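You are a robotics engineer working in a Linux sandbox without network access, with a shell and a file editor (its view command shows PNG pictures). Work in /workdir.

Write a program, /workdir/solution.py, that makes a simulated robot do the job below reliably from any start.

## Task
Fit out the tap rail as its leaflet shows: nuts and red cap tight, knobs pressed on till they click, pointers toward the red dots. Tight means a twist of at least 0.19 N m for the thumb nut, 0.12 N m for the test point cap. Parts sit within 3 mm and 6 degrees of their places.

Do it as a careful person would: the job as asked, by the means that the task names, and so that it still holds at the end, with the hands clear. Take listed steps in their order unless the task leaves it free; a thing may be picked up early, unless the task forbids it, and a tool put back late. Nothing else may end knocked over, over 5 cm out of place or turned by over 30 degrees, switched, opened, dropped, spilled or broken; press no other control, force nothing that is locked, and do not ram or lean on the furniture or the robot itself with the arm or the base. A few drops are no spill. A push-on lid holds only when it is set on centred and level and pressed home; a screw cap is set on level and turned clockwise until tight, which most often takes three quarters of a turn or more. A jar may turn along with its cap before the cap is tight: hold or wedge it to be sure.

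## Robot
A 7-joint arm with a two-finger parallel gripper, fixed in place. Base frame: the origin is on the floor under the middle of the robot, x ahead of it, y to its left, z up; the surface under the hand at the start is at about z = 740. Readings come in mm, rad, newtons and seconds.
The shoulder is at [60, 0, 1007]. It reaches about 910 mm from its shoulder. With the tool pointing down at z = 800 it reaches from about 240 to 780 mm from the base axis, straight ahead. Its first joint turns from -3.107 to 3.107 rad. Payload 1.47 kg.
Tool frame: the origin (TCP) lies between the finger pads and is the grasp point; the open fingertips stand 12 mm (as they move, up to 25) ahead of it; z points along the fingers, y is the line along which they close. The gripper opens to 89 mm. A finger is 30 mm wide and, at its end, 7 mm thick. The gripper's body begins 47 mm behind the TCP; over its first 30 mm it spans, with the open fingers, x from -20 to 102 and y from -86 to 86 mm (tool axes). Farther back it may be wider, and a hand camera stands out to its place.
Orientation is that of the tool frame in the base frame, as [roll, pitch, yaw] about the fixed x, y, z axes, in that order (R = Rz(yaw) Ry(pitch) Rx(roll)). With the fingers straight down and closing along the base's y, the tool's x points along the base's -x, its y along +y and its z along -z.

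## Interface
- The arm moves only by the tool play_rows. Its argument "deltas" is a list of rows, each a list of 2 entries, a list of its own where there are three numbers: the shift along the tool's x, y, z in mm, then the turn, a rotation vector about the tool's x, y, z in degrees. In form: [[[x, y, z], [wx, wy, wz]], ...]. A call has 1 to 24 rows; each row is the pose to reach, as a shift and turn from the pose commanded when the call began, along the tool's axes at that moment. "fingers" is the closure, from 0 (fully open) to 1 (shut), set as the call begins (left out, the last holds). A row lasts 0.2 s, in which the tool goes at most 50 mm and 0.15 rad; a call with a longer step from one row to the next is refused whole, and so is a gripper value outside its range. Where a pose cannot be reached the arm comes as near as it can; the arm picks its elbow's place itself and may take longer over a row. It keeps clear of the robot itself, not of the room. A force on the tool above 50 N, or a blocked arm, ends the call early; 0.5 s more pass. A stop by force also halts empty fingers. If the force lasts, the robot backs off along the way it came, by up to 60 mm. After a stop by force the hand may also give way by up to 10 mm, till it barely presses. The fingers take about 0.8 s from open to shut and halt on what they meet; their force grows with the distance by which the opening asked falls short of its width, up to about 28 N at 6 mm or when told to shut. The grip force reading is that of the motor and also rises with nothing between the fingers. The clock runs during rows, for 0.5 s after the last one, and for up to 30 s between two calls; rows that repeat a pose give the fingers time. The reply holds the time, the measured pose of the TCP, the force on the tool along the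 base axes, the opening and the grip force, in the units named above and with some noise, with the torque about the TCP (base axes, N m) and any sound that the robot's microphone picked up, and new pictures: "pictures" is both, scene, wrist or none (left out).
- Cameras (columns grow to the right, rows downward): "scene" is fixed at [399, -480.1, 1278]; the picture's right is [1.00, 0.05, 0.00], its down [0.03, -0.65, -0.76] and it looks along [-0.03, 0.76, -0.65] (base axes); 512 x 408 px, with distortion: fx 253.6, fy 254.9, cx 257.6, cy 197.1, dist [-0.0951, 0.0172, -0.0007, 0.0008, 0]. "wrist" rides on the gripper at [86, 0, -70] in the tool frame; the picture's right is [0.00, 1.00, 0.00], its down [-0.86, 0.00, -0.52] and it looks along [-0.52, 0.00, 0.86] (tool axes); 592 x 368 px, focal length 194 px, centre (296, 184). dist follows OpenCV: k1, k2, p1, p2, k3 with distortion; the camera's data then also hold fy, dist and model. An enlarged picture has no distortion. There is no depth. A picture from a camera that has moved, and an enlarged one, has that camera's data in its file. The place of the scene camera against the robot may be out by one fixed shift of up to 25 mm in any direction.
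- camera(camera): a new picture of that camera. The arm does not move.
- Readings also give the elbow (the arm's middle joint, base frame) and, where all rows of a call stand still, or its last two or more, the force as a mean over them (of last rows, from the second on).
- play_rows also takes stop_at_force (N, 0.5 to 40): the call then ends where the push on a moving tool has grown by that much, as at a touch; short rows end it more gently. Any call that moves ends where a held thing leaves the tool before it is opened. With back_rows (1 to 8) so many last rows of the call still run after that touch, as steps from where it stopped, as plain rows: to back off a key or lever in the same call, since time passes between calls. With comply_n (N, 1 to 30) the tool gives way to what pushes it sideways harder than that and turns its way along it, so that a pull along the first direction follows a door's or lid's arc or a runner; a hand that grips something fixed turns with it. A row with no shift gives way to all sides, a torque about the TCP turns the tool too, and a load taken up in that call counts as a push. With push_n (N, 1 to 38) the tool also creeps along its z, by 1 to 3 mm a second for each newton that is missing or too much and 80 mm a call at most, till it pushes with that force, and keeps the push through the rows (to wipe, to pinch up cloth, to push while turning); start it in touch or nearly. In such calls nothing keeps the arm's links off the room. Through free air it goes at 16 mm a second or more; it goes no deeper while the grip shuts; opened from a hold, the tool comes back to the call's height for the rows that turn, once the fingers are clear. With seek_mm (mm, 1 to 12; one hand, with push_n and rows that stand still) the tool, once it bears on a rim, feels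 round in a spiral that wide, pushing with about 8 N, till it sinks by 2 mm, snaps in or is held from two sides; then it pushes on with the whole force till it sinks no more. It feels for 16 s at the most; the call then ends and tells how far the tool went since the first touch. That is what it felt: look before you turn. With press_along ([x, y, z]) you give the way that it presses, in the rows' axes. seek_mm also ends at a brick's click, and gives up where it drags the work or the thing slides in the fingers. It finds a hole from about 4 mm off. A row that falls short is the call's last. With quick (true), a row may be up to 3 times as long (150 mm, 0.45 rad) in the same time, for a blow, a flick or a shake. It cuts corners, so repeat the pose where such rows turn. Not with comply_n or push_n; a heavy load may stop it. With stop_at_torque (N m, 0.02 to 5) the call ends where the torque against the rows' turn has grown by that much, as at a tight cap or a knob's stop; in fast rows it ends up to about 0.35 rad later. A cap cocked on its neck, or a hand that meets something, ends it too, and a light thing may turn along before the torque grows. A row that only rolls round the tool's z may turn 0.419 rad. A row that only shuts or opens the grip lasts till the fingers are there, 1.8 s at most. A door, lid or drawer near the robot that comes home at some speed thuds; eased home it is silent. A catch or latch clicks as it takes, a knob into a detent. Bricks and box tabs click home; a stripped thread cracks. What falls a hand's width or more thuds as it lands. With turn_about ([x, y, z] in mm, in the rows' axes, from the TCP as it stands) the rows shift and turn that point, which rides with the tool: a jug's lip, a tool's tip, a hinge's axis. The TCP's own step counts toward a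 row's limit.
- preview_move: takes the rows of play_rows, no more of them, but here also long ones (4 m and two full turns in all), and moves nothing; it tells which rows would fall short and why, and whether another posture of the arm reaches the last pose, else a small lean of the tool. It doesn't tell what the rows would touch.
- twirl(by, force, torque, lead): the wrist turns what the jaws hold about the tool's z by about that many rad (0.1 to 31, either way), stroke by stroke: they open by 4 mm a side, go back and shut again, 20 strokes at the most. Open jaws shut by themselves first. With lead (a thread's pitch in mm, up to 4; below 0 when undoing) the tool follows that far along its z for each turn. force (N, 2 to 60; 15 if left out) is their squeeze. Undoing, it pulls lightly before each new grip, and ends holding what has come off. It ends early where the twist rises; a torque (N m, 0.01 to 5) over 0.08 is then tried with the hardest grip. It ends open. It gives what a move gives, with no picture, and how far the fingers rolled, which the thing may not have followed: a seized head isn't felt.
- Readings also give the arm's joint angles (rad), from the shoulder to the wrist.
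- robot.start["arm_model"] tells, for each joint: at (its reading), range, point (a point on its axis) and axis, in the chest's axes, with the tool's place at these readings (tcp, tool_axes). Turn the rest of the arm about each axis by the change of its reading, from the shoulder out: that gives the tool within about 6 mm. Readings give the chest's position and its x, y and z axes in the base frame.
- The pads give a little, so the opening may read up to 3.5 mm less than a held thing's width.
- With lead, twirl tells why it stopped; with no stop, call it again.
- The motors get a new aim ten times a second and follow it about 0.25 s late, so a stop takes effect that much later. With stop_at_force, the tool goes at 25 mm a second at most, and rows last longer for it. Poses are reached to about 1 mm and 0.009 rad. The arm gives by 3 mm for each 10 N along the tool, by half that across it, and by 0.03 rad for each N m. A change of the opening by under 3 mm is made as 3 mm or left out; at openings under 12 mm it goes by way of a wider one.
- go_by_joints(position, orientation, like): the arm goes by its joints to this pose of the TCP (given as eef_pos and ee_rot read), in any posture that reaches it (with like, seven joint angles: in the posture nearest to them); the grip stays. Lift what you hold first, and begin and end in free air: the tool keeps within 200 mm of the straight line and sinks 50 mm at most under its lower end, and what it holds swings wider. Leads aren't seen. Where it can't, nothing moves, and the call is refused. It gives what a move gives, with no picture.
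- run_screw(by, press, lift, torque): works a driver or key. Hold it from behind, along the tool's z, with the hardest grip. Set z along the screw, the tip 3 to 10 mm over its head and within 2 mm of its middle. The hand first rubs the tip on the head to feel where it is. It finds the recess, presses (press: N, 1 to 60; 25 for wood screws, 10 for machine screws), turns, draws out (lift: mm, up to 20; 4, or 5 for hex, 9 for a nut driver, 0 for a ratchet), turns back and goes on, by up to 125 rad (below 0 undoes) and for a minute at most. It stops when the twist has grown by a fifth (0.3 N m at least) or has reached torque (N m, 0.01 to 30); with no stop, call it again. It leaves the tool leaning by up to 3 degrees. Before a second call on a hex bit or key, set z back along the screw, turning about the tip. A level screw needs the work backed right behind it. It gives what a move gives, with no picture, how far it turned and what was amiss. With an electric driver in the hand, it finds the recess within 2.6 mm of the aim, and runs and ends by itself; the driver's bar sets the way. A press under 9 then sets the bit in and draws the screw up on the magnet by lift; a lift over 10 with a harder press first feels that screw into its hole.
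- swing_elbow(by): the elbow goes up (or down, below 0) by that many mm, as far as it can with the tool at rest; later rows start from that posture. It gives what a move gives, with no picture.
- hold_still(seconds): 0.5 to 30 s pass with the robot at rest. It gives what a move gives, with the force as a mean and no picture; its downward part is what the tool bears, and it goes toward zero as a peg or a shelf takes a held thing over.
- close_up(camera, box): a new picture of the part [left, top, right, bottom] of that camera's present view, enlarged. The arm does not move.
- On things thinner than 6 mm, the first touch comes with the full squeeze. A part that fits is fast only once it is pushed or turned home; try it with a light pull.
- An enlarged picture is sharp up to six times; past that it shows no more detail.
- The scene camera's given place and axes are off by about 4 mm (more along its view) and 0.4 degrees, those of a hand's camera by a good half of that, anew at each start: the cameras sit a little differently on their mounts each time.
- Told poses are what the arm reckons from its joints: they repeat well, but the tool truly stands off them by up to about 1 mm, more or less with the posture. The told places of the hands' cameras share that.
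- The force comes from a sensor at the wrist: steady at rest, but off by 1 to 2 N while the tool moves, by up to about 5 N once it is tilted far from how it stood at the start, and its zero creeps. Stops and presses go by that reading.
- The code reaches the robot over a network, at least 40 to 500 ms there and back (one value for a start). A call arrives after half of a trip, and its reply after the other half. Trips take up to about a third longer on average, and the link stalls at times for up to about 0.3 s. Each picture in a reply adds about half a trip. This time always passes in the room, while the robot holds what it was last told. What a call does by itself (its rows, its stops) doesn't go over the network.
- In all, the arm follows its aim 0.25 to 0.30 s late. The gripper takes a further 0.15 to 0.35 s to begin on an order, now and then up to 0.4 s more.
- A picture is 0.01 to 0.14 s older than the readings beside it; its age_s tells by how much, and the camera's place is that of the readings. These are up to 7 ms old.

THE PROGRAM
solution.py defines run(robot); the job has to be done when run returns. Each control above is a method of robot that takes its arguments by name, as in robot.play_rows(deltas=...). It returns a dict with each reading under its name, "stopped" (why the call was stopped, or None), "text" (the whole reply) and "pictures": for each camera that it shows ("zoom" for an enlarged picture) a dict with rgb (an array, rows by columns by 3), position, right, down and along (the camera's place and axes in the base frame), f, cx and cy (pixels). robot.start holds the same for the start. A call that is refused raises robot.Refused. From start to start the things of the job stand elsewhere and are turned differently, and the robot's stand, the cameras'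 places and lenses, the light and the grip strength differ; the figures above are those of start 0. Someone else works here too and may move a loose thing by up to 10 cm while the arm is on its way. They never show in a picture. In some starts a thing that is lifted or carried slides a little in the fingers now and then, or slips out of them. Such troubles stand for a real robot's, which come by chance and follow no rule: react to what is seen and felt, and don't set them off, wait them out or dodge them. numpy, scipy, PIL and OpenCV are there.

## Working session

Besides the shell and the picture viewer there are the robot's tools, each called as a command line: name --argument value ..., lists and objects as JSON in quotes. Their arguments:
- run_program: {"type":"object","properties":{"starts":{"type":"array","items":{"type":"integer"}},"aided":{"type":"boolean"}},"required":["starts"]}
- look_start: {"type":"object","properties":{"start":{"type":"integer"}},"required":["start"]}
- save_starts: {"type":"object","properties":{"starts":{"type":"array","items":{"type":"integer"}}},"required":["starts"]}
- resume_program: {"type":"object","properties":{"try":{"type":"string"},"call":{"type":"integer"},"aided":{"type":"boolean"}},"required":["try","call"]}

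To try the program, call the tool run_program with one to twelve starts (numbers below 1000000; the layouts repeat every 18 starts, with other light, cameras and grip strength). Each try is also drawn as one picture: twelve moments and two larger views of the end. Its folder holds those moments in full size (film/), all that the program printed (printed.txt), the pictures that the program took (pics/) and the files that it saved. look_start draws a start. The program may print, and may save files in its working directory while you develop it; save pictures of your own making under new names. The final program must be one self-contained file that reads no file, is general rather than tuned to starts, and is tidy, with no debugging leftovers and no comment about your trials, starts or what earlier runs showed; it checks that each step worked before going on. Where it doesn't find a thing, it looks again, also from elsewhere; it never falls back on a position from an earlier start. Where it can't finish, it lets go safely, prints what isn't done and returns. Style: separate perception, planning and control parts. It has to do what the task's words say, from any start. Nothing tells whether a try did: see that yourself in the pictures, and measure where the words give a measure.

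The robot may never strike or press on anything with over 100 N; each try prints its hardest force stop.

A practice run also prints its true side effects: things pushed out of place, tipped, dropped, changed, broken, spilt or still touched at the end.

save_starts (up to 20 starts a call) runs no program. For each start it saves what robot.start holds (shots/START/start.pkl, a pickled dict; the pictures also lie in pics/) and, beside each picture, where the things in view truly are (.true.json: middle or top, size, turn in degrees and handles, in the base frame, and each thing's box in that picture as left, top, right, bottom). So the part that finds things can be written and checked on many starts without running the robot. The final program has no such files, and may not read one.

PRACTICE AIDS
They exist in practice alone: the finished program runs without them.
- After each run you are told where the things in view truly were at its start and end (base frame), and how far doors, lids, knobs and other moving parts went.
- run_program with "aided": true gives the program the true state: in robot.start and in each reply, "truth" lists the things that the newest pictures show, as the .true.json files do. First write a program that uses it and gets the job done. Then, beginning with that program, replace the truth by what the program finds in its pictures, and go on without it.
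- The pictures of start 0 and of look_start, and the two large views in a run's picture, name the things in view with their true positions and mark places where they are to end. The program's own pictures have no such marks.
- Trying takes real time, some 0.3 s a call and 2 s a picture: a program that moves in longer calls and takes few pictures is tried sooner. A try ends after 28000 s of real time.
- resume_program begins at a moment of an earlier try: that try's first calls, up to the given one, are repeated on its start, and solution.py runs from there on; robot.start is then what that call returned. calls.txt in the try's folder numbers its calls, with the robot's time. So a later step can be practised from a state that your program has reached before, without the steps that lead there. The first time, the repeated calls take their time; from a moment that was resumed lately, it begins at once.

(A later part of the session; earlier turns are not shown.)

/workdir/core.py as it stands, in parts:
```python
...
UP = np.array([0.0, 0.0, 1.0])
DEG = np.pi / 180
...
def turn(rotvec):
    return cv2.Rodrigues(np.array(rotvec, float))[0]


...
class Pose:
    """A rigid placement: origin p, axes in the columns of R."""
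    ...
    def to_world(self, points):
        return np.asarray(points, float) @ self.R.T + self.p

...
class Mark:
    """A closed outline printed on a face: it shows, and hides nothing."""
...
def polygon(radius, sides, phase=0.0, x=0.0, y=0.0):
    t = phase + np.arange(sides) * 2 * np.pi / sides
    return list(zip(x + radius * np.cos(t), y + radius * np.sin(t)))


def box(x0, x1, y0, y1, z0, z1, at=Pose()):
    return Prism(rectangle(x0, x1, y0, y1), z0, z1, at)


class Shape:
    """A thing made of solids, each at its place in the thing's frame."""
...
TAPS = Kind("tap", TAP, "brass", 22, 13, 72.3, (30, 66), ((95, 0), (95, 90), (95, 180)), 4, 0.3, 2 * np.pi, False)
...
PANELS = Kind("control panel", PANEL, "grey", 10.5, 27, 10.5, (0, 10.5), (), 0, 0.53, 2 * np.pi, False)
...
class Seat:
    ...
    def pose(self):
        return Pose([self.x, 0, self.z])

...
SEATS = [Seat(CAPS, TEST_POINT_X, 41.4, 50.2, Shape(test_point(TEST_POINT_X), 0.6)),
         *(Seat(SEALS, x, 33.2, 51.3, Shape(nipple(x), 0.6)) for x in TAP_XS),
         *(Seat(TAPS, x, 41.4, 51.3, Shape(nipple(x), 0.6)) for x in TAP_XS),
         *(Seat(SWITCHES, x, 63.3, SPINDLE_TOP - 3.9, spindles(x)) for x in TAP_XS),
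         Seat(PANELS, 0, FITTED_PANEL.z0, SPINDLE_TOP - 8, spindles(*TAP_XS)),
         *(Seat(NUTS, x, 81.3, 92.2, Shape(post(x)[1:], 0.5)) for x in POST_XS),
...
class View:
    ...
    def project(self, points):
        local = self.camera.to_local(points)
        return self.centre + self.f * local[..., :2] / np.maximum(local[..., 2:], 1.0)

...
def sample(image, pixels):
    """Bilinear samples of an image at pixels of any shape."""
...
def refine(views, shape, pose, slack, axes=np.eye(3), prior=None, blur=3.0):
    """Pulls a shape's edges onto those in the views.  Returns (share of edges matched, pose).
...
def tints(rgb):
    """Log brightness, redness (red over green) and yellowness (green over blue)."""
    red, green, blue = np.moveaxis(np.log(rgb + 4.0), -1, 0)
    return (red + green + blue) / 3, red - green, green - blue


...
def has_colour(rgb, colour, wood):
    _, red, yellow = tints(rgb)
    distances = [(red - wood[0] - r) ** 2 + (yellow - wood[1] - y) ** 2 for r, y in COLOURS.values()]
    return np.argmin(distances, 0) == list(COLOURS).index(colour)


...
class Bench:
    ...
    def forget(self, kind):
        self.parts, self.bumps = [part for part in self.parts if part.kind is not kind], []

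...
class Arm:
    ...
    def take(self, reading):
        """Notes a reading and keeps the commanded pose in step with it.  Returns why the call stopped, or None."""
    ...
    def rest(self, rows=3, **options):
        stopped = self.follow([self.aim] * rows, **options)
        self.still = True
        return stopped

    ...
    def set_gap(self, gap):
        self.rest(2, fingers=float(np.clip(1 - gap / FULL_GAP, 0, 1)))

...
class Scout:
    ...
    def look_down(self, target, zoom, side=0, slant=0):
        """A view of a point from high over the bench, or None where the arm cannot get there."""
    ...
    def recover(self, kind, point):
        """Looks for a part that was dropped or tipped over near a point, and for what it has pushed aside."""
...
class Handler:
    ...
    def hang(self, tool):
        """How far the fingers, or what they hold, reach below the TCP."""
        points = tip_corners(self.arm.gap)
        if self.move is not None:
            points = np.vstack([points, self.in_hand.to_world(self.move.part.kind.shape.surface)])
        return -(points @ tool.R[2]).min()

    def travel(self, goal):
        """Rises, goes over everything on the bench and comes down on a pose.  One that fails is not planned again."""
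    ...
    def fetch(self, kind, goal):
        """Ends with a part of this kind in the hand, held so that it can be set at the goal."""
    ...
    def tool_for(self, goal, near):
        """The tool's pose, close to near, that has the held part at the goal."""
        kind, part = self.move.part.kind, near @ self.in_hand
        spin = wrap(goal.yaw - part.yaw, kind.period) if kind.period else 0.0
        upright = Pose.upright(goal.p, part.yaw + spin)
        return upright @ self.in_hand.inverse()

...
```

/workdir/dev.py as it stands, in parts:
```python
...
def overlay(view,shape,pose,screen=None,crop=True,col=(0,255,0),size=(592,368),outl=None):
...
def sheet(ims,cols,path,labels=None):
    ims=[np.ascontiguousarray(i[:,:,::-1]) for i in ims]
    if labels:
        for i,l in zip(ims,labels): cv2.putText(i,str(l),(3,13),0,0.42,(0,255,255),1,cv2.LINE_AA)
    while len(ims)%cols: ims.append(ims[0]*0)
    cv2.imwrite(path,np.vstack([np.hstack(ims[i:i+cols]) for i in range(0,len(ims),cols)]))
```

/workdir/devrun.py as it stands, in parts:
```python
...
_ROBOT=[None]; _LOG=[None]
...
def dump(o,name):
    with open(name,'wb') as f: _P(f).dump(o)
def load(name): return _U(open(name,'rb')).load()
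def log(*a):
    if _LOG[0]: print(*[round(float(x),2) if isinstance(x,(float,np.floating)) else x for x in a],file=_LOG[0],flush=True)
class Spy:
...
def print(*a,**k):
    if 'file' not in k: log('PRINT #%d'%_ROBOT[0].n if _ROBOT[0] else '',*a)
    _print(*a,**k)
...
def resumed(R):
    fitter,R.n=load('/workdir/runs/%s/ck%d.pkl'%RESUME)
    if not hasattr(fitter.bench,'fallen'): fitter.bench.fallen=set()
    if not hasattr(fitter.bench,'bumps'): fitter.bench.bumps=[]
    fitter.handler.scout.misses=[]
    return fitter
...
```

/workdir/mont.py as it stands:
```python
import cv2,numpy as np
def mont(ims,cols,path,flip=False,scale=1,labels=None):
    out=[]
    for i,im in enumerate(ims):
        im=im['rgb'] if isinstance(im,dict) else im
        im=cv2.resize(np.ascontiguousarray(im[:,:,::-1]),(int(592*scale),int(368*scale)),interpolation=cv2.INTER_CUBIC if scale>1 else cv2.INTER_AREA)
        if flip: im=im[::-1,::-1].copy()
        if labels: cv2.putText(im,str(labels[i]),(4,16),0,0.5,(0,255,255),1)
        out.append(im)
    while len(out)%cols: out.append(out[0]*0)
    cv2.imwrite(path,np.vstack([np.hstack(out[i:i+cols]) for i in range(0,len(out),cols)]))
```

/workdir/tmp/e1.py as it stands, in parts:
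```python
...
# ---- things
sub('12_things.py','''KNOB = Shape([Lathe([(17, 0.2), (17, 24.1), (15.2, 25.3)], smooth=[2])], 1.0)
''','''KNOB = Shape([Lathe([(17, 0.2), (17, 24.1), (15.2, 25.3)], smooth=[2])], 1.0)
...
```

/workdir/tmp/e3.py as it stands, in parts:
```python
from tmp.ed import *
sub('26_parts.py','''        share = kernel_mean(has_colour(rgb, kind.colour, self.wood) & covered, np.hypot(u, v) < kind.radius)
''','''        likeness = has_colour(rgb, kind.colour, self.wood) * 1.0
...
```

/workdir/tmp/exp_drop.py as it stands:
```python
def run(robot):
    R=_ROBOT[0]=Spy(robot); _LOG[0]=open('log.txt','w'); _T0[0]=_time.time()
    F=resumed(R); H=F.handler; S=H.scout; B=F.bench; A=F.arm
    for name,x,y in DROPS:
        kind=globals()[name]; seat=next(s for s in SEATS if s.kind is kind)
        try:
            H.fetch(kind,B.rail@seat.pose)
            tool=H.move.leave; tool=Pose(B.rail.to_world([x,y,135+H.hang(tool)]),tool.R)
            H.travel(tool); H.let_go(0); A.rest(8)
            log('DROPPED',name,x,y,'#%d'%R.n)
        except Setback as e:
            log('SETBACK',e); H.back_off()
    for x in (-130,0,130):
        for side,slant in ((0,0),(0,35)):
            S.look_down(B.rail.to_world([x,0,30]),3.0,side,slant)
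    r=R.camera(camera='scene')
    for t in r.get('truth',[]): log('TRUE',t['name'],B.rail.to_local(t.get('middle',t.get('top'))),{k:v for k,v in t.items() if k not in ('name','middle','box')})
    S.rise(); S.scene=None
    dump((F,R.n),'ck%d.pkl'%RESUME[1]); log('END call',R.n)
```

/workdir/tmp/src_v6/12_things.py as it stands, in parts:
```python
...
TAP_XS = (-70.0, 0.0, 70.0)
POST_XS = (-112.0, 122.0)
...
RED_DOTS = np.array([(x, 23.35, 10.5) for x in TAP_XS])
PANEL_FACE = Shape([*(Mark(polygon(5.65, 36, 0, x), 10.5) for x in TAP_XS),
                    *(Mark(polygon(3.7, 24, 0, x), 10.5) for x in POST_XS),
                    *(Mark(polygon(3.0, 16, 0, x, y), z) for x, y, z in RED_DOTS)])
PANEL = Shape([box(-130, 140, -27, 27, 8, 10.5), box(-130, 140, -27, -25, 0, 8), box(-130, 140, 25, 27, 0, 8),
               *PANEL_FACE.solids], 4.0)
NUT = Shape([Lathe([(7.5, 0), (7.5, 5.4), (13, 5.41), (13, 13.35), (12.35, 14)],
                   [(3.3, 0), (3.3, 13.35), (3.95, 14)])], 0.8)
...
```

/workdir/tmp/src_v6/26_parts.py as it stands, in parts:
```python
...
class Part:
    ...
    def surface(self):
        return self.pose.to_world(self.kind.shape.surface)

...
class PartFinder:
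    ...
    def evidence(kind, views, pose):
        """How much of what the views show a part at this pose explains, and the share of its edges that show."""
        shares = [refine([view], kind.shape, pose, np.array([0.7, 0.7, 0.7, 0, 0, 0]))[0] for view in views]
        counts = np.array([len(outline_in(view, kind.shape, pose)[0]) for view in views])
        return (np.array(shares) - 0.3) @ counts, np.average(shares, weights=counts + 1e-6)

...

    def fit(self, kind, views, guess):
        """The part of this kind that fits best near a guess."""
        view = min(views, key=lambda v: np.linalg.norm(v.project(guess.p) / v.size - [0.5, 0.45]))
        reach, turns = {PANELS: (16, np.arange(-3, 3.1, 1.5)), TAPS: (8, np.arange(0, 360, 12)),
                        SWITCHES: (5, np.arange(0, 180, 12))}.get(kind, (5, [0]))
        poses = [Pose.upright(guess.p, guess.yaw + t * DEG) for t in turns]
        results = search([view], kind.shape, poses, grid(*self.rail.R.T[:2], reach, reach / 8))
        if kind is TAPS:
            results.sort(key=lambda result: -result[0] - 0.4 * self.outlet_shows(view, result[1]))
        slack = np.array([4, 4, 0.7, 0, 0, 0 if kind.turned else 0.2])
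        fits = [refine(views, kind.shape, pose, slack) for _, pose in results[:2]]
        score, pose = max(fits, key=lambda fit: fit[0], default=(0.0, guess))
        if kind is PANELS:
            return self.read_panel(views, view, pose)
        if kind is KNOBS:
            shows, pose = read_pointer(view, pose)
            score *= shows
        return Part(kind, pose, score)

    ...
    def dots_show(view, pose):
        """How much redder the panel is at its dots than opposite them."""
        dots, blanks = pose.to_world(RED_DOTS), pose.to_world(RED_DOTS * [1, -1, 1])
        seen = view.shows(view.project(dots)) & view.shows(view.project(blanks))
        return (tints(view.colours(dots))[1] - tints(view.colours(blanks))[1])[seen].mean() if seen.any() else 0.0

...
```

```bash
cd /workdir; grep -n "PRINT\|examine\|next_move" runs/054_start93/log.txt | sed -n 1,60p | cut -c1-220 | tail -25; ls runs/054_start93 runs/054_start92 | head -60; cat dev.py; cat tmp/ed.py
```

```text
runs/054_start92:
calls.txt
film
film.png
pics
printed.txt
solution.py

runs/054_start93:
calls.txt
film
film.png
pics
printed.txt
solution.py
import pickle,cv2,numpy as np
np.set_printoptions(precision=2,suppress=True,linewidth=170)
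from mont import mont
def overlay(view,shape,pose,screen=None,crop=True,col=(0,255,0),size=(592,368),outl=None):
    import core
    pts,px,n=core.outline_in(view,shape,pose)
    if crop and len(px):
        lo,hi=px.min(0)-12,px.max(0)+12
    else: lo,hi=np.zeros(2),view.size.astype(float)
    s=min(size[0]/(hi[0]-lo[0]),size[1]/(hi[1]-lo[1])); c=(lo+hi)/2
    M=np.array([[s,0,size[0]/2-s*c[0]],[0,s,size[1]/2-s*c[1]]])
    im=cv2.warpAffine(view.rgb,M,size,flags=cv2.INTER_CUBIC)
    im=(255*(im/255.)**0.75).astype(np.uint8)
    for q in px@M[:,:2].T+M[:,2]:
        cv2.circle(im,(int(q[0]*8),int(q[1]*8)),8,col,-1,cv2.LINE_AA,3)
    return im
def sheet(ims,cols,path,labels=None):
    ims=[np.ascontiguousarray(i[:,:,::-1]) for i in ims]
    if labels:
        for i,l in zip(ims,labels): cv2.putText(i,str(l),(3,13),0,0.42,(0,255,255),1,cv2.LINE_AA)
    while len(ims)%cols: ims.append(ims[0]*0)
    cv2.imwrite(path,np.vstack([np.hstack(ims[i:i+cols]) for i in range(0,len(ims),cols)]))

def sub(path,old,new):
    path='/workdir/src/'+path; s=open(path).read()
    assert s.count(old)==1,(path,old,s.count(old))
    open(path,'w').write(s.replace(old,new))
def between(path,a,b,new):
    path='/workdir/src/'+path; s=open(path).read(); assert s.count(a)==1,(path,a,s.count(a)); i=s.index(a); j=s.index(b,i) if b else len(s)
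    open(path,'w').write(s[:i]+new+s[j:])grep: runs/054_start93/log.txt: No such file or directory
```

```bash
cd /workdir; cat runs/054_start93/printed.txt | cut -c1-200; sed -n 372,440p runs/054_start93/calls.txt | cut -c1-110 | awk 'NR%3==0'; ls runs/054_start93/pics | tail -40 | tr '\n' ' '; cat tmp/pics.py
```

```text
seal at x = 70 on the rail: the arm did not arrive: stopped in row 5: the held thing left the tool; the commanded pose is now the measured one
tap at x = 70 on the rail: the arm did not arrive: stopped in row 10: the held thing left the tool; the commanded pose is now the measured one
tap at x = 70 on the rail: the arm did not arrive: stopped in row 5: the held thing left the tool; the commanded pose is now the measured one
tap at x = 70 on the rail: no tap can be gripped
tap at x = 70 on the rail: no tap can be gripped
tap at x = 70 on the rail: no tap can be gripped
tap at x = 70 on the rail: no tap can be gripped
tap at x = 70 on the rail: no tap can be gripped
tap at x = 70 on the rail: no tap can be gripped
Stopped: the tap at x = 70 on the rail could not be fitted.
Not done: tap at x = 70 on the rail; spark switch at x = -70 on the rail; spark switch at x = 0 on the rail; spark switch at x = 70 on the rail; control panel at x = 0 on the rail; thumb nut at x = -1
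374 797.5 s play_rows
377 804.7 s play_rows
380 809.4 s close_up
383 817.3 s play_rows
386 821.5 s go_by_joints
389 825.1 s go_by_joints
392 828.8 s go_by_joints
395 832.5 s go_by_joints
398 836.4 s go_by_joints
401 841.0 s go_by_joints
404 873.2 s go_by_joints
407 878.6 s go_by_joints
410 885.7 s go_by_joints
413 918.2 s go_by_joints
416 923.5 s play_rows
419 933.5 s play_rows
422 938.1 s play_rows
425 944.3 s play_rows
428 950.7 s play_rows
431 955.4 s close_up
434 963.6 s play_rows
437 967.8 s go_by_joints
440 971.4 s go_by_joints
626_zoom.json 626_zoom.png 630_zoom.json 630_zoom.png 633_zoom.json 633_zoom.png 636_zoom.json 636_zoom.png 640_zoom.json 640_zoom.png 643_zoom.json 643_zoom.png 646_zoom.json 646_zoom.png 649_zoom.json 649_zoom.png 652_zoom.json 652_zoom.png 655_zoom.json 655_zoom.png 662_zoom.json 662_zoom.png 666_zoom.json 666_zoom.png 669_zoom.json 669_zoom.png 672_zoom.json 672_zoom.png 675_zoom.json 675_zoom.png 678_zoom.json 678_zoom.png 681_zoom.json 681_zoom.png 684_zoom.json 684_zoom.png 687_zoom.json 687_zoom.png 691_zoom.json 691_zoom.png import cv2,glob,sys,numpy as np
# usage: pics.py COLS WIDTH run:n,n,lo-hi ...
cols,W=int(sys.argv[1]),int(sys.argv[2]); ims=[]
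for a in sys.argv[3:]:
    run,v=a.split(':')
    fs={int(f.split('/')[-1].split('_')[0]):f for f in glob.glob(f'/workdir/runs/{run}/pics/*zoom.png')}
    for t in v.split(','):
        lo,hi=(map(int,t.split('-')) if '-' in t else (int(t),int(t)))
        for n in sorted(fs):
            if lo<=n<=hi:
                i=cv2.resize(cv2.imread(fs[n]),(W,W*368//592),interpolation=cv2.INTER_AREA); cv2.putText(i,f'{run[-2:]}:{n}',(5,20),0,0.7,(0,255,255),2); ims.append(i)
while len(ims)%cols: ims.append(ims[0]*0)
cv2.imwrite('/workdir/tmp/a.png',np.vstack([np.hstack(ims[i:i+cols]) for i in range(0,len(ims),cols)]))
```

```bash
cd /workdir; cp exp.py tmp/exp_drop.py; cat > exp.py <<'E'
def run(robot):
    R=_ROBOT[0]=Spy(robot); _LOG[0]=open('log.txt','w'); _T0[0]=_time.time()
    globals()['RESUME']=('055_start93',6)
    f=resumed(R); f.arm.take(robot.start); f.arm.aim=f.arm.pose
    s=f.handler.scout; f.bench.forget(TAPS)
    s.recover(TAPS,np.array([754,334,740.]))
    dump((f,None,None),'case.pkl')
E
./mkexp
```

```text
(no output)
```

resume_program --try "054_start93" --call 380

```text
start 93: the program ran to its end; ended at 829 s after 12 calls; force stops 0; side effects: none; picture: runs/066_start93/film.png
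truly, at the start (base frame, mm): tap seal middle [541.0, 147.0, 744.0], turned -170.0 degrees; gas tap middle [308.0, 187.0, 776.0], turned 110.0 degrees; spark switch middle [476.0, 82.0, 746.0], turned -179.0 degrees; bezel middle [386.0, 103.0, 744.0], turned 167.0 degrees; tap seal middle [521.0, 358.0, 744.0], turned 154.0 degrees; gas tap middle [533.0, 237.0, 776.0], turned 110.0 degrees; spark switch middle [614.0, -149.0, 746.0], turned 8.0 degrees; bezel middle [497.0, -58.0, 744.0], turned -111.0 degrees; tap seal middle [370.0, 228.0, 744.0], turned 55.0 degrees; gas tap middle [661.0, 376.0, 776.0], turned 47.0 degrees; spark switch middle [718.0, -61.0, 746.0], turned 58.0 degrees; bezel middle [446.0, 152.0, 744.0], turned 6.0 degrees; control panel middle [705.0, 147.0, 745.0], turned -86.0 degrees; control knob middle [673.0, -170.0, 753.0], turned 178.0 degrees; control knob middle [481.0, -147.0, 753.0], turned -33.0 degrees; control knob middle [748.0, -177.0, 753.0], turned 134.0 degrees
truly, at the end (base frame, mm): gas tap middle [606.0, 185.0, 818.0], turned -90.0 degrees; spark switch middle [476.0, 82.0, 746.0], turned -179.0 degrees; bezel middle [386.0, 103.0, 744.0], turned 167.0 degrees; gas tap middle [607.0, 115.0, 818.0], turned -90.0 degrees; spark switch middle [614.0, -149.0, 746.0], turned 8.0 degrees; bezel middle [497.0, -58.0, 744.0], turned -111.0 degrees; gas tap middle [754.0, 334.0, 752.0], turned 132.0 degrees; spark switch middle [718.0, -61.0, 746.0], turned 58.0 degrees; bezel middle [446.0, 152.0, 744.0], turned 6.0 degrees; control panel middle [705.0, 147.0, 745.0], turned -86.0 degrees; control knob middle [673.0, -170.0, 753.0], turned 178.0 degrees; control knob middle [481.0, -147.0, 753.0], turned -33.0 degrees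; control knob middle [748.0, -177.0, 753.0], turned 134.0 degrees; thumb nut middle [538.0, -153.0, 747.0], turned -173.0 degrees; thumb nut middle [418.0, 324.0, 747.0], turned 157.0 degrees; test point cap middle [593.0, -63.0, 790.0], turned 163.0 degrees
```

```bash
cd /workdir; cat runs/066_start93/log.txt | cut -c1-200; ./py tmp/pics.py 3 480 066_start93:0-999
```

```text
   examine #338 tap [729.4  341.55] -> 0.64 [733.81 334.8  751.85] axis [ 0.66 -0.75 -0.02]
```

View /workdir/tmp/a.png

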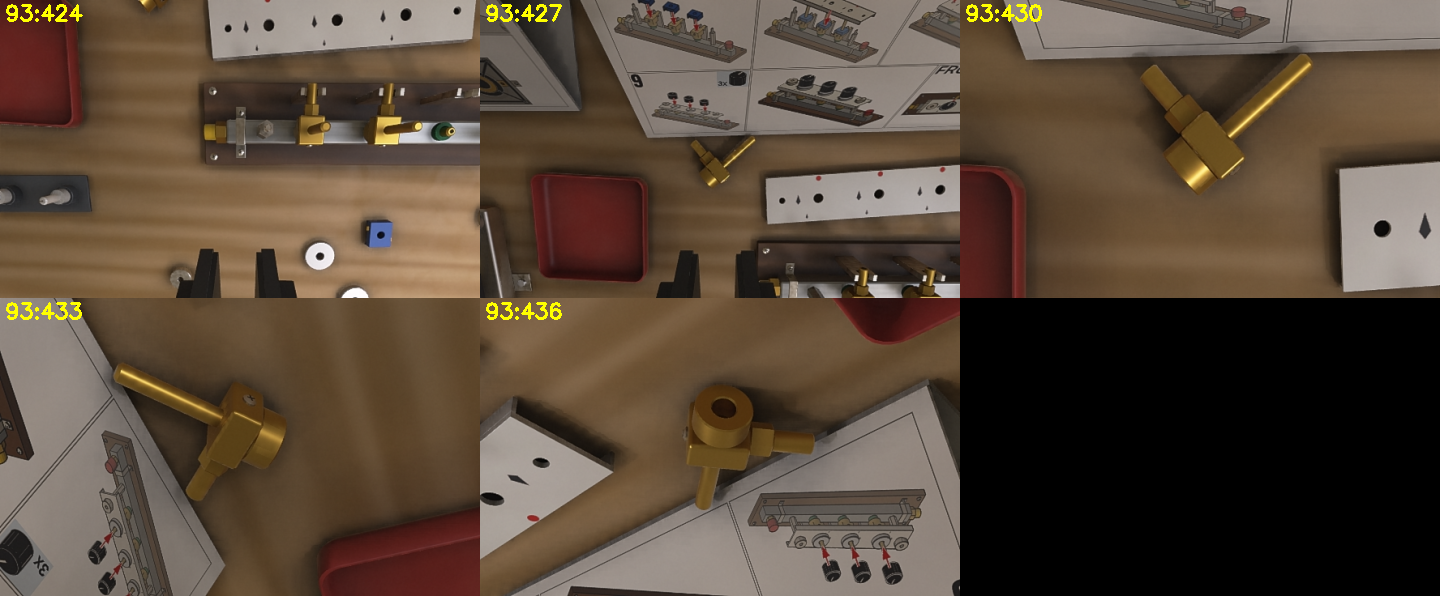

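```bash
cd /workdir; cat > tmp/pc.py <<'E'
from tmp.pv import *
import glob
solution._ROBOT[0]=object()
def case(n): return solution.load(glob.glob('/workdir/runs/%03d_*/case.pkl'%n)[0])
E
cat > tmp/t1.py <<'E'
from tmp.pc import *
ims=[]
for n in (56,58,65):
    f,p,views=case(n)
    for v in views:
        if v is None: ims.append(np.zeros((249,400,3),np.uint8)); continue
        ims.append(cv2.resize(v.rgb,(400,249),interpolation=cv2.INTER_AREA))
    for v in views:
        if v is None: ims.append(np.zeros((249,400,3),np.uint8)); continue
        m=has_colour(v.smooth,'grey',f.handler.scout.wood)
        ims.append(cv2.resize((v.rgb*m[...,None]).astype(np.uint8),(400,249),interpolation=cv2.INTER_AREA))
sheet(ims,4,'tmp/a.png')
E
./py tmp/t1.py
```

```text
(no output)
```

View /workdir/tmp/a.png

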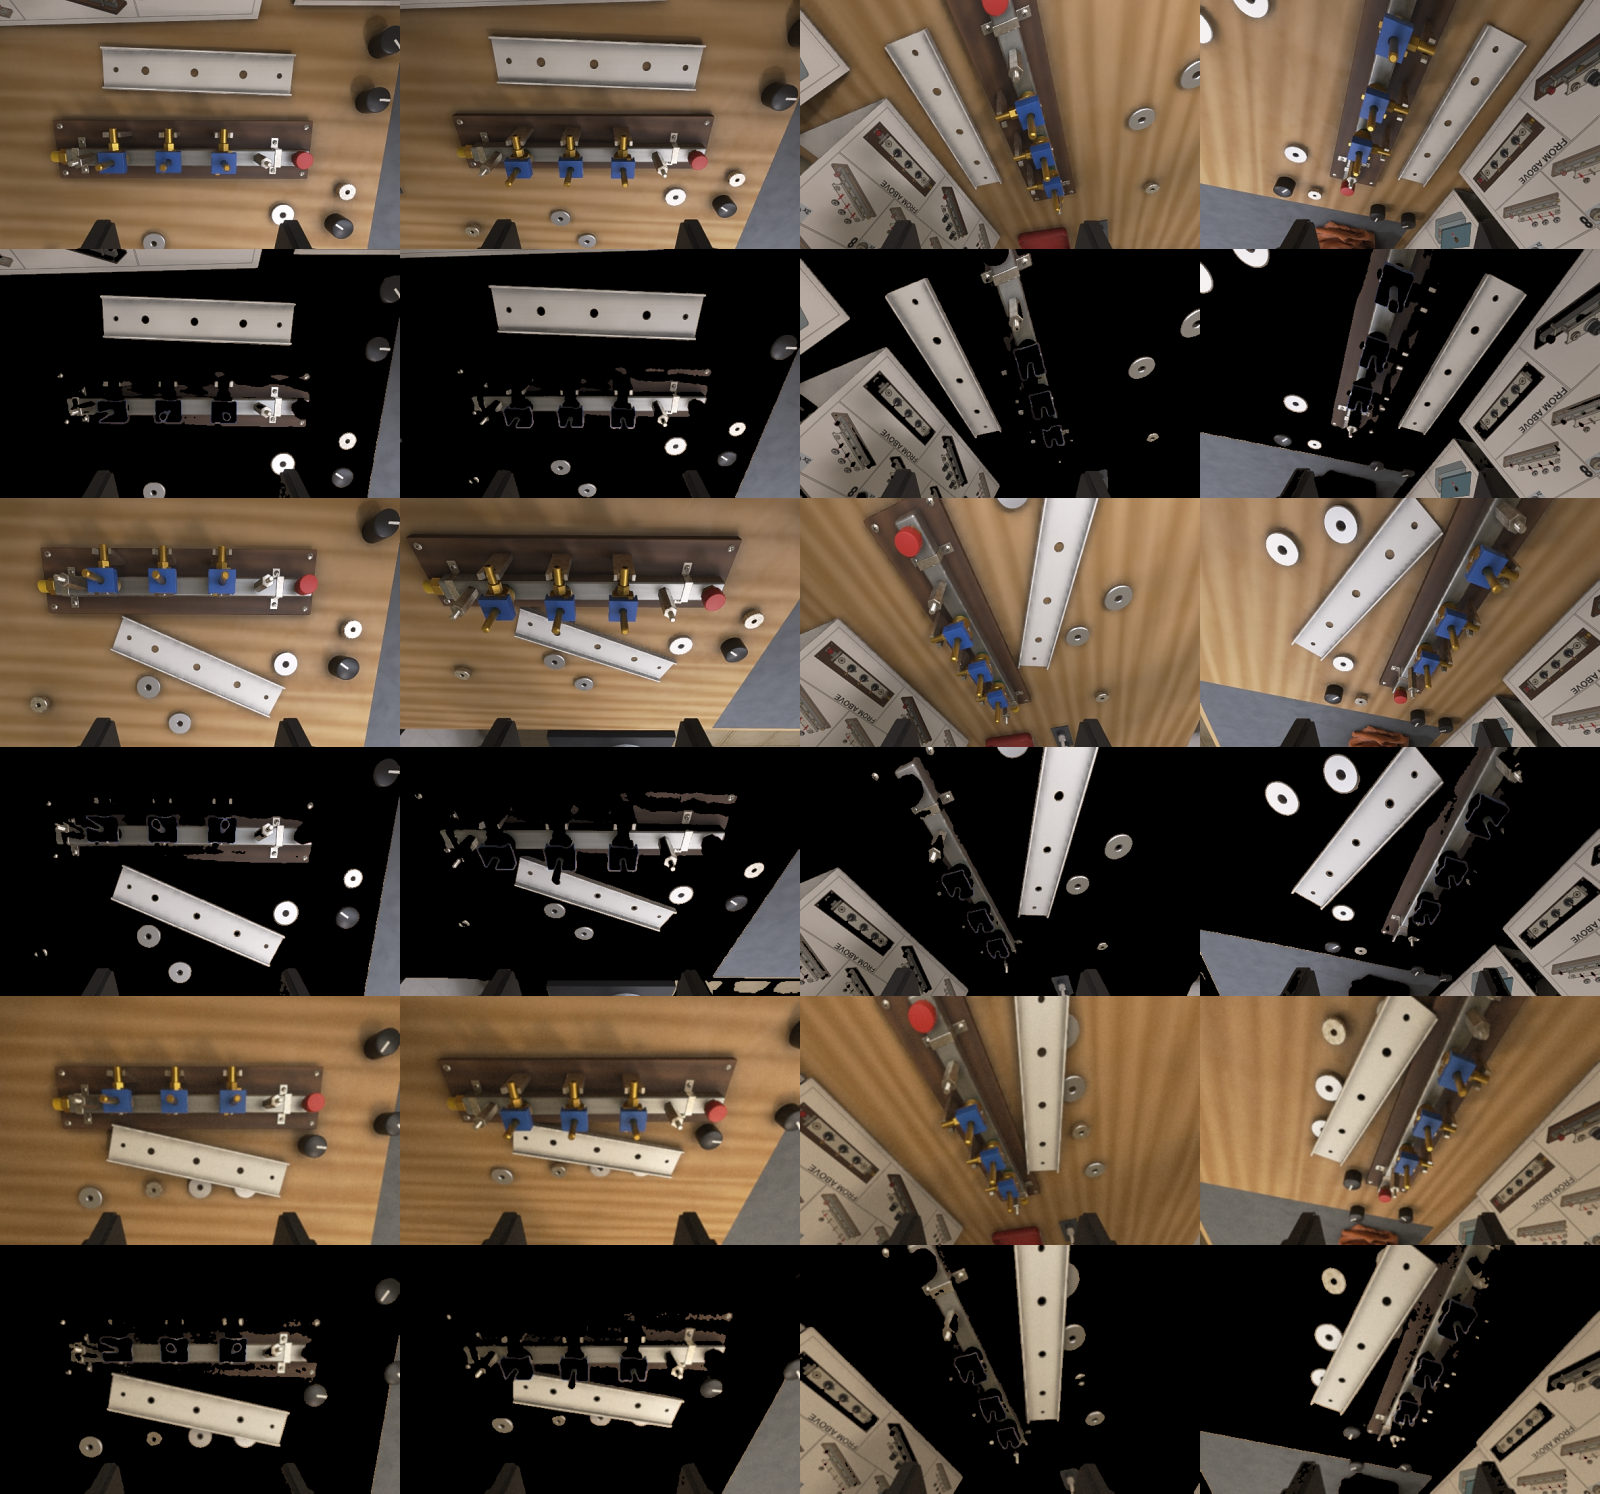

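```bash
cd /workdir; cat > exp.py <<'E'
def drop_panel(f, rng):
    h,arm,b=f.handler,f.arm,f.bench
    seat=SEATS[10]; h.fetch(PANELS,b.rail@seat.pose)
    tool=h.tool_for(b.rail@seat.pose,h.move.leave)
    off=b.rail.R@np.array([rng.uniform(-20,20),rng.uniform(-8,14),0])
    goal=Pose(tool.p+off,turn(UP*rng.uniform(-1,1)*rng.choice([2,8])*DEG)@tool.R); goal.p[2]=b.level+rng.uniform(122,135)+h.hang(goal)
    h.travel(goal); log('DROP',off,goal.yaw-tool.yaw)
    arm.set_gap(75); h.move=None; arm.rest(8)
def run(robot):
    R=_ROBOT[0]=Spy(robot); _LOG[0]=open('log.txt','w'); _T0[0]=_time.time()
    globals()['RESUME']=('055_start92',10)
    f=resumed(R); seed=int(_time.time()*1000)%100000; log('seed',seed)
    drop_panel(f,np.random.default_rng(seed))
    s=f.handler.scout; p=np.r_[f.arm.pose.p[:2],f.bench.level+30]
    views=[s.look_down(p,1.6,*way) for way in s.ALL_ROUND]
    dump((f,p,views),'case.pkl')
E
./mkexp
```

```text
(no output)
```

resume_program --try "055_start92" --call 427

```text
start 92: the program ran to its end; ended at 784 s after 27 calls; force stops 0; side effects: none; picture: runs/067_start92/film.png
truly, at the start (base frame, mm): tap seal middle [300.0, -460.0, 744.0], turned 41.0 degrees; gas tap middle [401.0, -563.0, 776.0], turned 103.0 degrees; spark switch middle [172.0, -480.0, 746.0], turned -139.0 degrees; bezel middle [312.0, -398.0, 744.0], turned -104.0 degrees; tap seal middle [384.0, -333.0, 744.0], turned 32.0 degrees; gas tap middle [167.0, -346.0, 776.0], turned -49.0 degrees; spark switch middle [-47.0, -695.0, 746.0], turned 143.0 degrees; bezel middle [60.0, -420.0, 744.0], turned 165.0 degrees; tap seal middle [434.0, -635.0, 744.0], turned 168.0 degrees; gas tap middle [486.0, -396.0, 776.0], turned -40.0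 degrees; spark switch middle [-126.0, -684.0, 746.0], turned 168.0 degrees; bezel middle [135.0, -417.0, 744.0], turned 84.0 degrees; control panel middle [202.0, -664.0, 745.0], turned 179.0 degrees; control knob middle [-116.0, -623.0, 753.0], turned -33.0 degrees; control knob middle [-147.0, -516.0, 753.0], turned 45.0 degrees; control knob middle [-35.0, -483.0, 753.0], turned 84.0 degrees
truly, at the end (base frame, mm): gas tap middle [165.0, -557.0, 818.0], turned 180.0 degrees; spark switch middle [94.0, -542.0, 811.0], turned 0.0 degrees; bezel middle [313.0, -388.0, 744.0], turned -114.0 degrees; gas tap middle [95.0, -557.0, 818.0], turned -180.0 degrees; spark switch middle [165.0, -542.0, 810.0], turned 0.0 degrees; bezel middle [71.0, -290.0, 744.0], turned 71.0 degrees; tap seal middle [95.0, -543.0, 778.0], turned -168.0 degrees; gas tap middle [235.0, -557.0, 818.0], turned 180.0 degrees; spark switch middle [235.0, -542.0, 811.0], turned 179.0 degrees; bezel middle [139.0, -365.0, 744.0], turned 83.0 degrees; control panel middle [176.0, -440.0, 754.0], turned -173.0 degrees; control knob middle [-116.0, -623.0, 753.0], turned -33.0 degrees; control knob middle [-147.0, -516.0, 753.0], turned 45.0 degrees; control knob middle [-35.0, -483.0, 753.0], turned 84.0 degrees; thumb nut middle [246.0, -466.0, 748.0], turned -39.0 degrees; thumb nut middle [207.0, -384.0, 747.0], turned -48.0 degrees
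```

resume_program --try "055_start92" --call 427

```text
start 92: the program ran to its end; ended at 784 s after 27 calls; force stops 0; side effects: none; picture: runs/068_start92/film.png
truly, at the start (base frame, mm): tap seal middle [300.0, -460.0, 744.0], turned 41.0 degrees; gas tap middle [401.0, -563.0, 776.0], turned 103.0 degrees; spark switch middle [172.0, -480.0, 746.0], turned -139.0 degrees; bezel middle [312.0, -398.0, 744.0], turned -104.0 degrees; tap seal middle [384.0, -333.0, 744.0], turned 32.0 degrees; gas tap middle [167.0, -346.0, 776.0], turned -49.0 degrees; spark switch middle [-47.0, -695.0, 746.0], turned 143.0 degrees; bezel middle [60.0, -420.0, 744.0], turned 165.0 degrees; tap seal middle [434.0, -635.0, 744.0], turned 168.0 degrees; gas tap middle [486.0, -396.0, 776.0], turned -40.0 degrees; spark switch middle [-126.0, -684.0, 746.0], turned 168.0 degrees; bezel middle [135.0, -417.0, 744.0], turned 84.0 degrees; control panel middle [202.0, -664.0, 745.0], turned 179.0 degrees; control knob middle [-116.0, -623.0, 753.0], turned -33.0 degrees; control knob middle [-147.0, -516.0, 753.0], turned 45.0 degrees; control knob middle [-35.0, -483.0, 753.0], turned 84.0 degrees
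truly, at the end (base frame, mm): gas tap middle [165.0, -557.0, 818.0], turned 180.0 degrees; spark switch middle [94.0, -542.0, 811.0], turned 0.0 degrees; bezel middle [312.0, -398.0, 744.0], turned -104.0 degrees; gas tap middle [95.0, -557.0, 818.0], turned 180.0 degrees; spark switch middle [165.0, -542.0, 810.0], turned 2.0 degrees; bezel middle [60.0, -420.0, 744.0], turned 165.0 degrees; tap seal middle [95.0, -543.0, 778.0], turned -168.0 degrees; gas tap middle [235.0, -557.0, 818.0], turned 180.0 degrees; spark switch middle [235.0, -543.0, 811.0], turned 179.0 degrees; bezel middle [135.0, -417.0, 744.0], turned 84.0 degrees; control panel middle [166.0, -656.0, 745.0], turned 180.0 degrees; control knob middle [-116.0, -623.0, 753.0], turned -33.0 degrees; control knob middle [-147.0, -516.0, 753.0], turned 45.0 degrees; control knob middle [-35.0, -483.0, 753.0], turned 84.0 degrees; thumb nut middle [246.0, -466.0, 747.0], turned -40.0 degrees; thumb nut middle [208.0, -414.0, 747.0], turned -79.0 degrees
```

resume_program --try "055_start92" --call 427

```text
start 92: the program ran to its end; ended at 785 s after 27 calls; force stops 0; side effects: none; picture: runs/069_start92/film.png
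truly, at the start (base frame, mm): tap seal middle [300.0, -460.0, 744.0], turned 41.0 degrees; gas tap middle [401.0, -563.0, 776.0], turned 103.0 degrees; spark switch middle [172.0, -480.0, 746.0], turned -139.0 degrees; bezel middle [312.0, -398.0, 744.0], turned -104.0 degrees; tap seal middle [384.0, -333.0, 744.0], turned 32.0 degrees; gas tap middle [167.0, -346.0, 776.0], turned -49.0 degrees; spark switch middle [-47.0, -695.0, 746.0], turned 143.0 degrees; bezel middle [60.0, -420.0, 744.0], turned 165.0 degrees; tap seal middle [434.0, -635.0, 744.0], turned 168.0 degrees; gas tap middle [486.0, -396.0, 776.0], turned -40.0 degrees; spark switch middle [-126.0, -684.0, 746.0], turned 168.0 degrees; bezel middle [135.0, -417.0, 744.0], turned 84.0 degrees; control panel middle [202.0, -664.0, 745.0], turned 179.0 degrees; control knob middle [-116.0, -623.0, 753.0], turned -33.0 degrees; control knob middle [-147.0, -516.0, 753.0], turned 45.0 degrees; control knob middle [-35.0, -483.0, 753.0], turned 84.0 degrees
truly, at the end (base frame, mm): gas tap middle [165.0, -557.0, 818.0], turned 180.0 degrees; spark switch middle [95.0, -542.0, 810.0], turned 0.0 degrees; bezel middle [312.0, -398.0, 744.0], turned -104.0 degrees; gas tap middle [95.0, -557.0, 818.0], turned 180.0 degrees; spark switch middle [165.0, -542.0, 810.0], turned 0.0 degrees; bezel middle [61.0, -413.0, 744.0], turned 155.0 degrees; tap seal middle [95.0, -543.0, 778.0], turned -168.0 degrees; gas tap middle [235.0, -557.0, 818.0], turned 179.0 degrees; spark switch middle [235.0, -543.0, 810.0], turned 178.0 degrees; bezel middle [135.0, -417.0, 744.0], turned 84.0 degrees; control panel middle [153.0, -463.0, 755.0], turned 172.0 degrees; control knob middle [-116.0, -623.0, 753.0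], turned -33.0 degrees; control knob middle [-147.0, -516.0, 753.0], turned 45.0 degrees; control knob middle [-35.0, -483.0, 753.0], turned 84.0 degrees; thumb nut middle [242.0, -457.0, 748.0], turned -31.0 degrees; thumb nut middle [208.0, -414.0, 747.0], turned -79.0 degrees
```

resume_program --try "055_start92" --call 427

```text
start 92: the program ran to its end; ended at 785 s after 27 calls; force stops 0; side effects: none; picture: runs/070_start92/film.png
truly, at the start (base frame, mm): tap seal middle [300.0, -460.0, 744.0], turned 41.0 degrees; gas tap middle [401.0, -563.0, 776.0], turned 103.0 degrees; spark switch middle [172.0, -480.0, 746.0], turned -139.0 degrees; bezel middle [312.0, -398.0, 744.0], turned -104.0 degrees; tap seal middle [384.0, -333.0, 744.0], turned 32.0 degrees; gas tap middle [167.0, -346.0, 776.0], turned -49.0 degrees; spark switch middle [-47.0, -695.0, 746.0], turned 143.0 degrees; bezel middle [60.0, -420.0, 744.0], turned 165.0 degrees; tap seal middle [434.0, -635.0, 744.0], turned 168.0 degrees; gas tap middle [486.0, -396.0, 776.0], turned -40.0 degrees; spark switch middle [-126.0, -684.0, 746.0], turned 168.0 degrees; bezel middle [135.0, -417.0, 744.0], turned 84.0 degrees; control panel middle [202.0, -664.0, 745.0], turned 179.0 degrees; control knob middle [-116.0, -623.0, 753.0], turned -33.0 degrees; control knob middle [-147.0, -516.0, 753.0], turned 45.0 degrees; control knob middle [-35.0, -483.0, 753.0], turned 84.0 degrees
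truly, at the end (base frame, mm): gas tap middle [165.0, -557.0, 818.0], turned 179.0 degrees; spark switch middle [95.0, -542.0, 810.0], turned 0.0 degrees; bezel middle [312.0, -398.0, 744.0], turned -104.0 degrees; gas tap middle [95.0, -557.0, 818.0], turned 180.0 degrees; spark switch middle [165.0, -542.0, 811.0], turned 0.0 degrees; bezel middle [60.0, -420.0, 744.0], turned 165.0 degrees; tap seal middle [95.0, -543.0, 778.0], turned -168.0 degrees; gas tap middle [235.0, -557.0, 818.0], turned -180.0 degrees; spark switch middle [234.0, -543.0, 810.0], turned -180.0 degrees; bezel middle [135.0, -417.0, 744.0], turned 84.0 degrees; control panel middle [140.0, -622.0, 752.0], turned -179.0 degrees; control knob middle [-116.0, -623.0, 753.0], turned -33.0 degrees; control knob middle [-147.0, -516.0, 753.0], turned 45.0 degrees; control knob middle [-35.0, -483.0, 753.0], turned 84.0 degrees; thumb nut middle [246.0, -466.0, 747.0], turned -40.0 degrees; thumb nut middle [208.0, -414.0, 747.0], turned -79.0 degrees
```

```bash
cd /workdir; cat > tmp/e.py <<'E'
from tmp.ed import *
sub('12_things.py','''PANEL_FACE = Shape([*(Mark(polygon(5.65, 36, 0, x), 10.5) for x in TAP_XS),
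                    *(Mark(polygon(3.7, 24, 0, x), 10.5) for x in POST_XS),
                    *(Mark(polygon(3.0, 16, 0, x, y), z) for x, y, z in RED_DOTS)])
PANEL = Shape([box(-130, 140, -27, 27, 8, 10.5), box(-130, 140, -27, -25, 0, 8), box(-130, 140, 25, 27, 0, 8),
               *PANEL_FACE.solids], 4.0)
''','''PANEL_HOLES = [polygon(5.65, 36, 0, x) for x in TAP_XS] + [polygon(3.7, 24, 0, x) for x in POST_XS]
PANEL_FACE = Shape([*(Mark(hole, 10.5) for hole in PANEL_HOLES),
                    *(Mark(polygon(3.0, 16, 0, x, y), z) for x, y, z in RED_DOTS)])
PANEL = Shape([box(-130, 140, -27, 27, 8, 10.5), box(-130, 140, -27, -25, 0, 8), box(-130, 140, 25, 27, 0, 8),
               *PANEL_FACE.solids, *(Mark(hole, 8) for hole in PANEL_HOLES)], 4.0)
PANEL_MIDDLE = np.array([5, 0, 5.25])
''')
sub('26_parts.py','''    def fit(self, kind, views, guess):
''','''    def pale_strip(self, views, point):
        """The middle and axes of the pale strip of the panel's size that all views show best near a point.

        Many poses are tried at once, and the best are bred on with ever smaller changes.
        """
        masks = []
        for view in views:
            light = tints(view.smooth)[0]
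            bench = np.median(light[has_colour(view.smooth, "wood", self.wood)])
            masks.append(np.float32(has_colour(view.smooth, "grey", self.wood) & (light > bench - 0.35)))
        inside = [(x, y, 0) for x in range(-128, 129, 32) for y in (-20, 20)]
        around = ([(x, y, 0) for x in range(-120, 121, 48) for y in (-36, 36)]
                  + [(x, y, 0) for x in (-144, 144) for y in (-15, 15)])
        weights = np.r_[np.full(len(inside), 1 / len(inside)), np.full(len(around), -1 / len(around))]
        random, spread = np.random.default_rng(0), np.array([100, 100, 30, 0.5, 0.15, 1.0])
        tries = np.r_[point[:2], self.rail.p[2] + 5, 0, 0, self.rail.yaw] + spread * random.normal(size=(40000, 6))
        for share in np.geomspace(0.2, 0.01, 10):
            tries[:, 2] = self.rail.p[2] + abs(tries[:, 2] - self.rail.p[2])
            axes = Rotation.from_euler("xyz", tries[:, 3:]).as_matrix()
            points = tries[:, None, :3] + np.array(inside + around) @ np.swapaxes(axes, 1, 2)
            scores = sum(sample(cv2.GaussianBlur(mask, (0, 0), 2 + 40 * share), view.project(points)) @ weights
                         for view, mask in zip(views, masks))
            best = np.argsort(-scores)[:300]
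            found = Pose(tries[best[0], :3], axes[best[0]])
            tries = np.repeat(tries[best], 25, 0) + share * spread * random.normal(size=(7500, 6))
        return found

    def examine_panel(self, views, point):
        """The panel near a point, whichever way up and on whatever it lies."""
        strip, fits = self.pale_strip(views, point), []
        for half_turn in np.pi * np.vstack([np.zeros(3), np.eye(3)]):
            pose = strip @ Pose(R=turn(half_turn)) @ Pose(-PANEL_MIDDLE)
            for blur in (8, 4):
                _, pose = refine(views, PANEL, pose, np.array([6, 6, 6, 0.15, 0.05, 0.05]), pose.R, blur=blur)
            weight, score = self.evidence(PANELS, views, pose)
            fits.append((weight + 300 * self.dots_show(views[0], pose), score, pose))
        _, score, pose = max(fits, key=lambda fit: fit[0])
        return Part(PANELS, pose, score, True)

    def fit(self, kind, views, guess):
''')
E
./py tmp/e.py; ./mkexp
cat > tmp/t1.py <<'E'
from tmp.pc import *
import time
ims=[];lab=[]
for n in (56,58,59,60,61,63,64,65,67,68,69,70):
    f,p,views=case(n); views=[v for v in views if v]
    F=f.handler.scout.finder; t=time.time()
    s=F.pale_strip(views,p); t1=time.time()
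    part=F.examine_panel(views,p)
    z=part.surface[:,2]-f.bench.level
    print(n,len(views),'%.1fs %.1fs'%(t1-t,time.time()-t1),s.p,'| score %.2f'%part.score,part.pose.to_world(PANEL_MIDDLE),'yaw %.1f'%(part.pose.yaw/DEG),'zax',part.pose.R[:,2],'z %.1f %.1f'%(z.min(),z.max()),'dots %.2f'%F.dots_show(views[0],part.pose))
    for v in views[:1]+views[2:3]:
        ims.append(overlay(v,PANEL,part.pose,size=(400,200))); lab.append(n)
sheet(ims,4,'tmp/a.png',lab)
E
./py tmp/t1.py
```

```text
56 4 1.1s 11.8s [711.49  77.89 743.63] | score 0.78 [710.71  78.06 745.91] yaw -91.9 zax [ 0.02 -0.01 -1.  ] z -2.2 11.6 dots 0.00
58 4 1.3s 10.9s [475.28  71.98 746.28] | score 0.78 [475.62  70.53 745.79] yaw -113.5 zax [-0.04  0.02 -1.  ] z -2.2 11.3 dots -0.01
59 4 1.0s 9.4s [717.05 157.03 748.71] | score 0.84 [720.12 155.18 745.6 ] yaw -78.1 zax [0. 0. 1.] z -1.2 9.9 dots 1.00
60 4 1.1s 9.1s [519.38 137.45 747.37] | score 0.80 [521.88 137.04 745.45] yaw -88.5 zax [-0.06 -0.   -1.  ] z -2.8 11.3 dots 0.00
61 4 1.3s 13.2s [ 206.24 -651.71  751.67] | score 0.77 [ 203.99 -654.55  746.54] yaw -172.0 zax [ 0. -0.  1.] z 0.0 10.8 dots 0.75
63 4 1.2s 11.5s [ 143.95 -668.03  745.08] | score 0.71 [ 143.28 -666.89  746.6 ] yaw -176.3 zax [ 0.   -0.02 -1.  ] z -0.7 11.6 dots -0.01
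64 4 1.1s 12.5s [ 197.71 -648.93  751.82] | score 0.78 [ 195.72 -651.27  746.62] yaw 179.6 zax [0. 0. 1.] z -0.0 11.0 dots 0.75
65 4 1.3s 11.2s [ 136.8  -459.15  759.23] | score 0.67 [ 135.   -459.42  756.27] yaw 167.3 zax [ 0.05  0.08 -1.  ] z 3.1 27.2 dots 0.00
67 4 1.1s 11.6s [ 172.06 -440.53  755.41] | score 0.71 [ 175.88 -440.3   753.93] yaw -172.6 zax [ 0.04 -0.07 -1.  ] z 1.8 23.9 dots -0.01
68 4 1.1s 12.1s [ 164.68 -653.35  752.21] | score 0.78 [ 165.64 -655.95  746.07] yaw 179.7 zax [0.   0.01 1.  ] z -0.9 10.8 dots 0.57
69 4 1.4s 11.5s [ 151.45 -462.31  758.34] | score 0.66 [ 152.48 -463.25  755.21] yaw 172.3 zax [ 0.06  0.14 -0.99] z -0.5 28.7 dots 0.00
70 4 1.2s 9.8s [ 141.11 -622.74  754.67] | score 0.68 [ 140.21 -622.19  752.77] yaw -179.1 zax [ 0.    0.11 -0.99] z 2.8 20.5 dots -0.00
```

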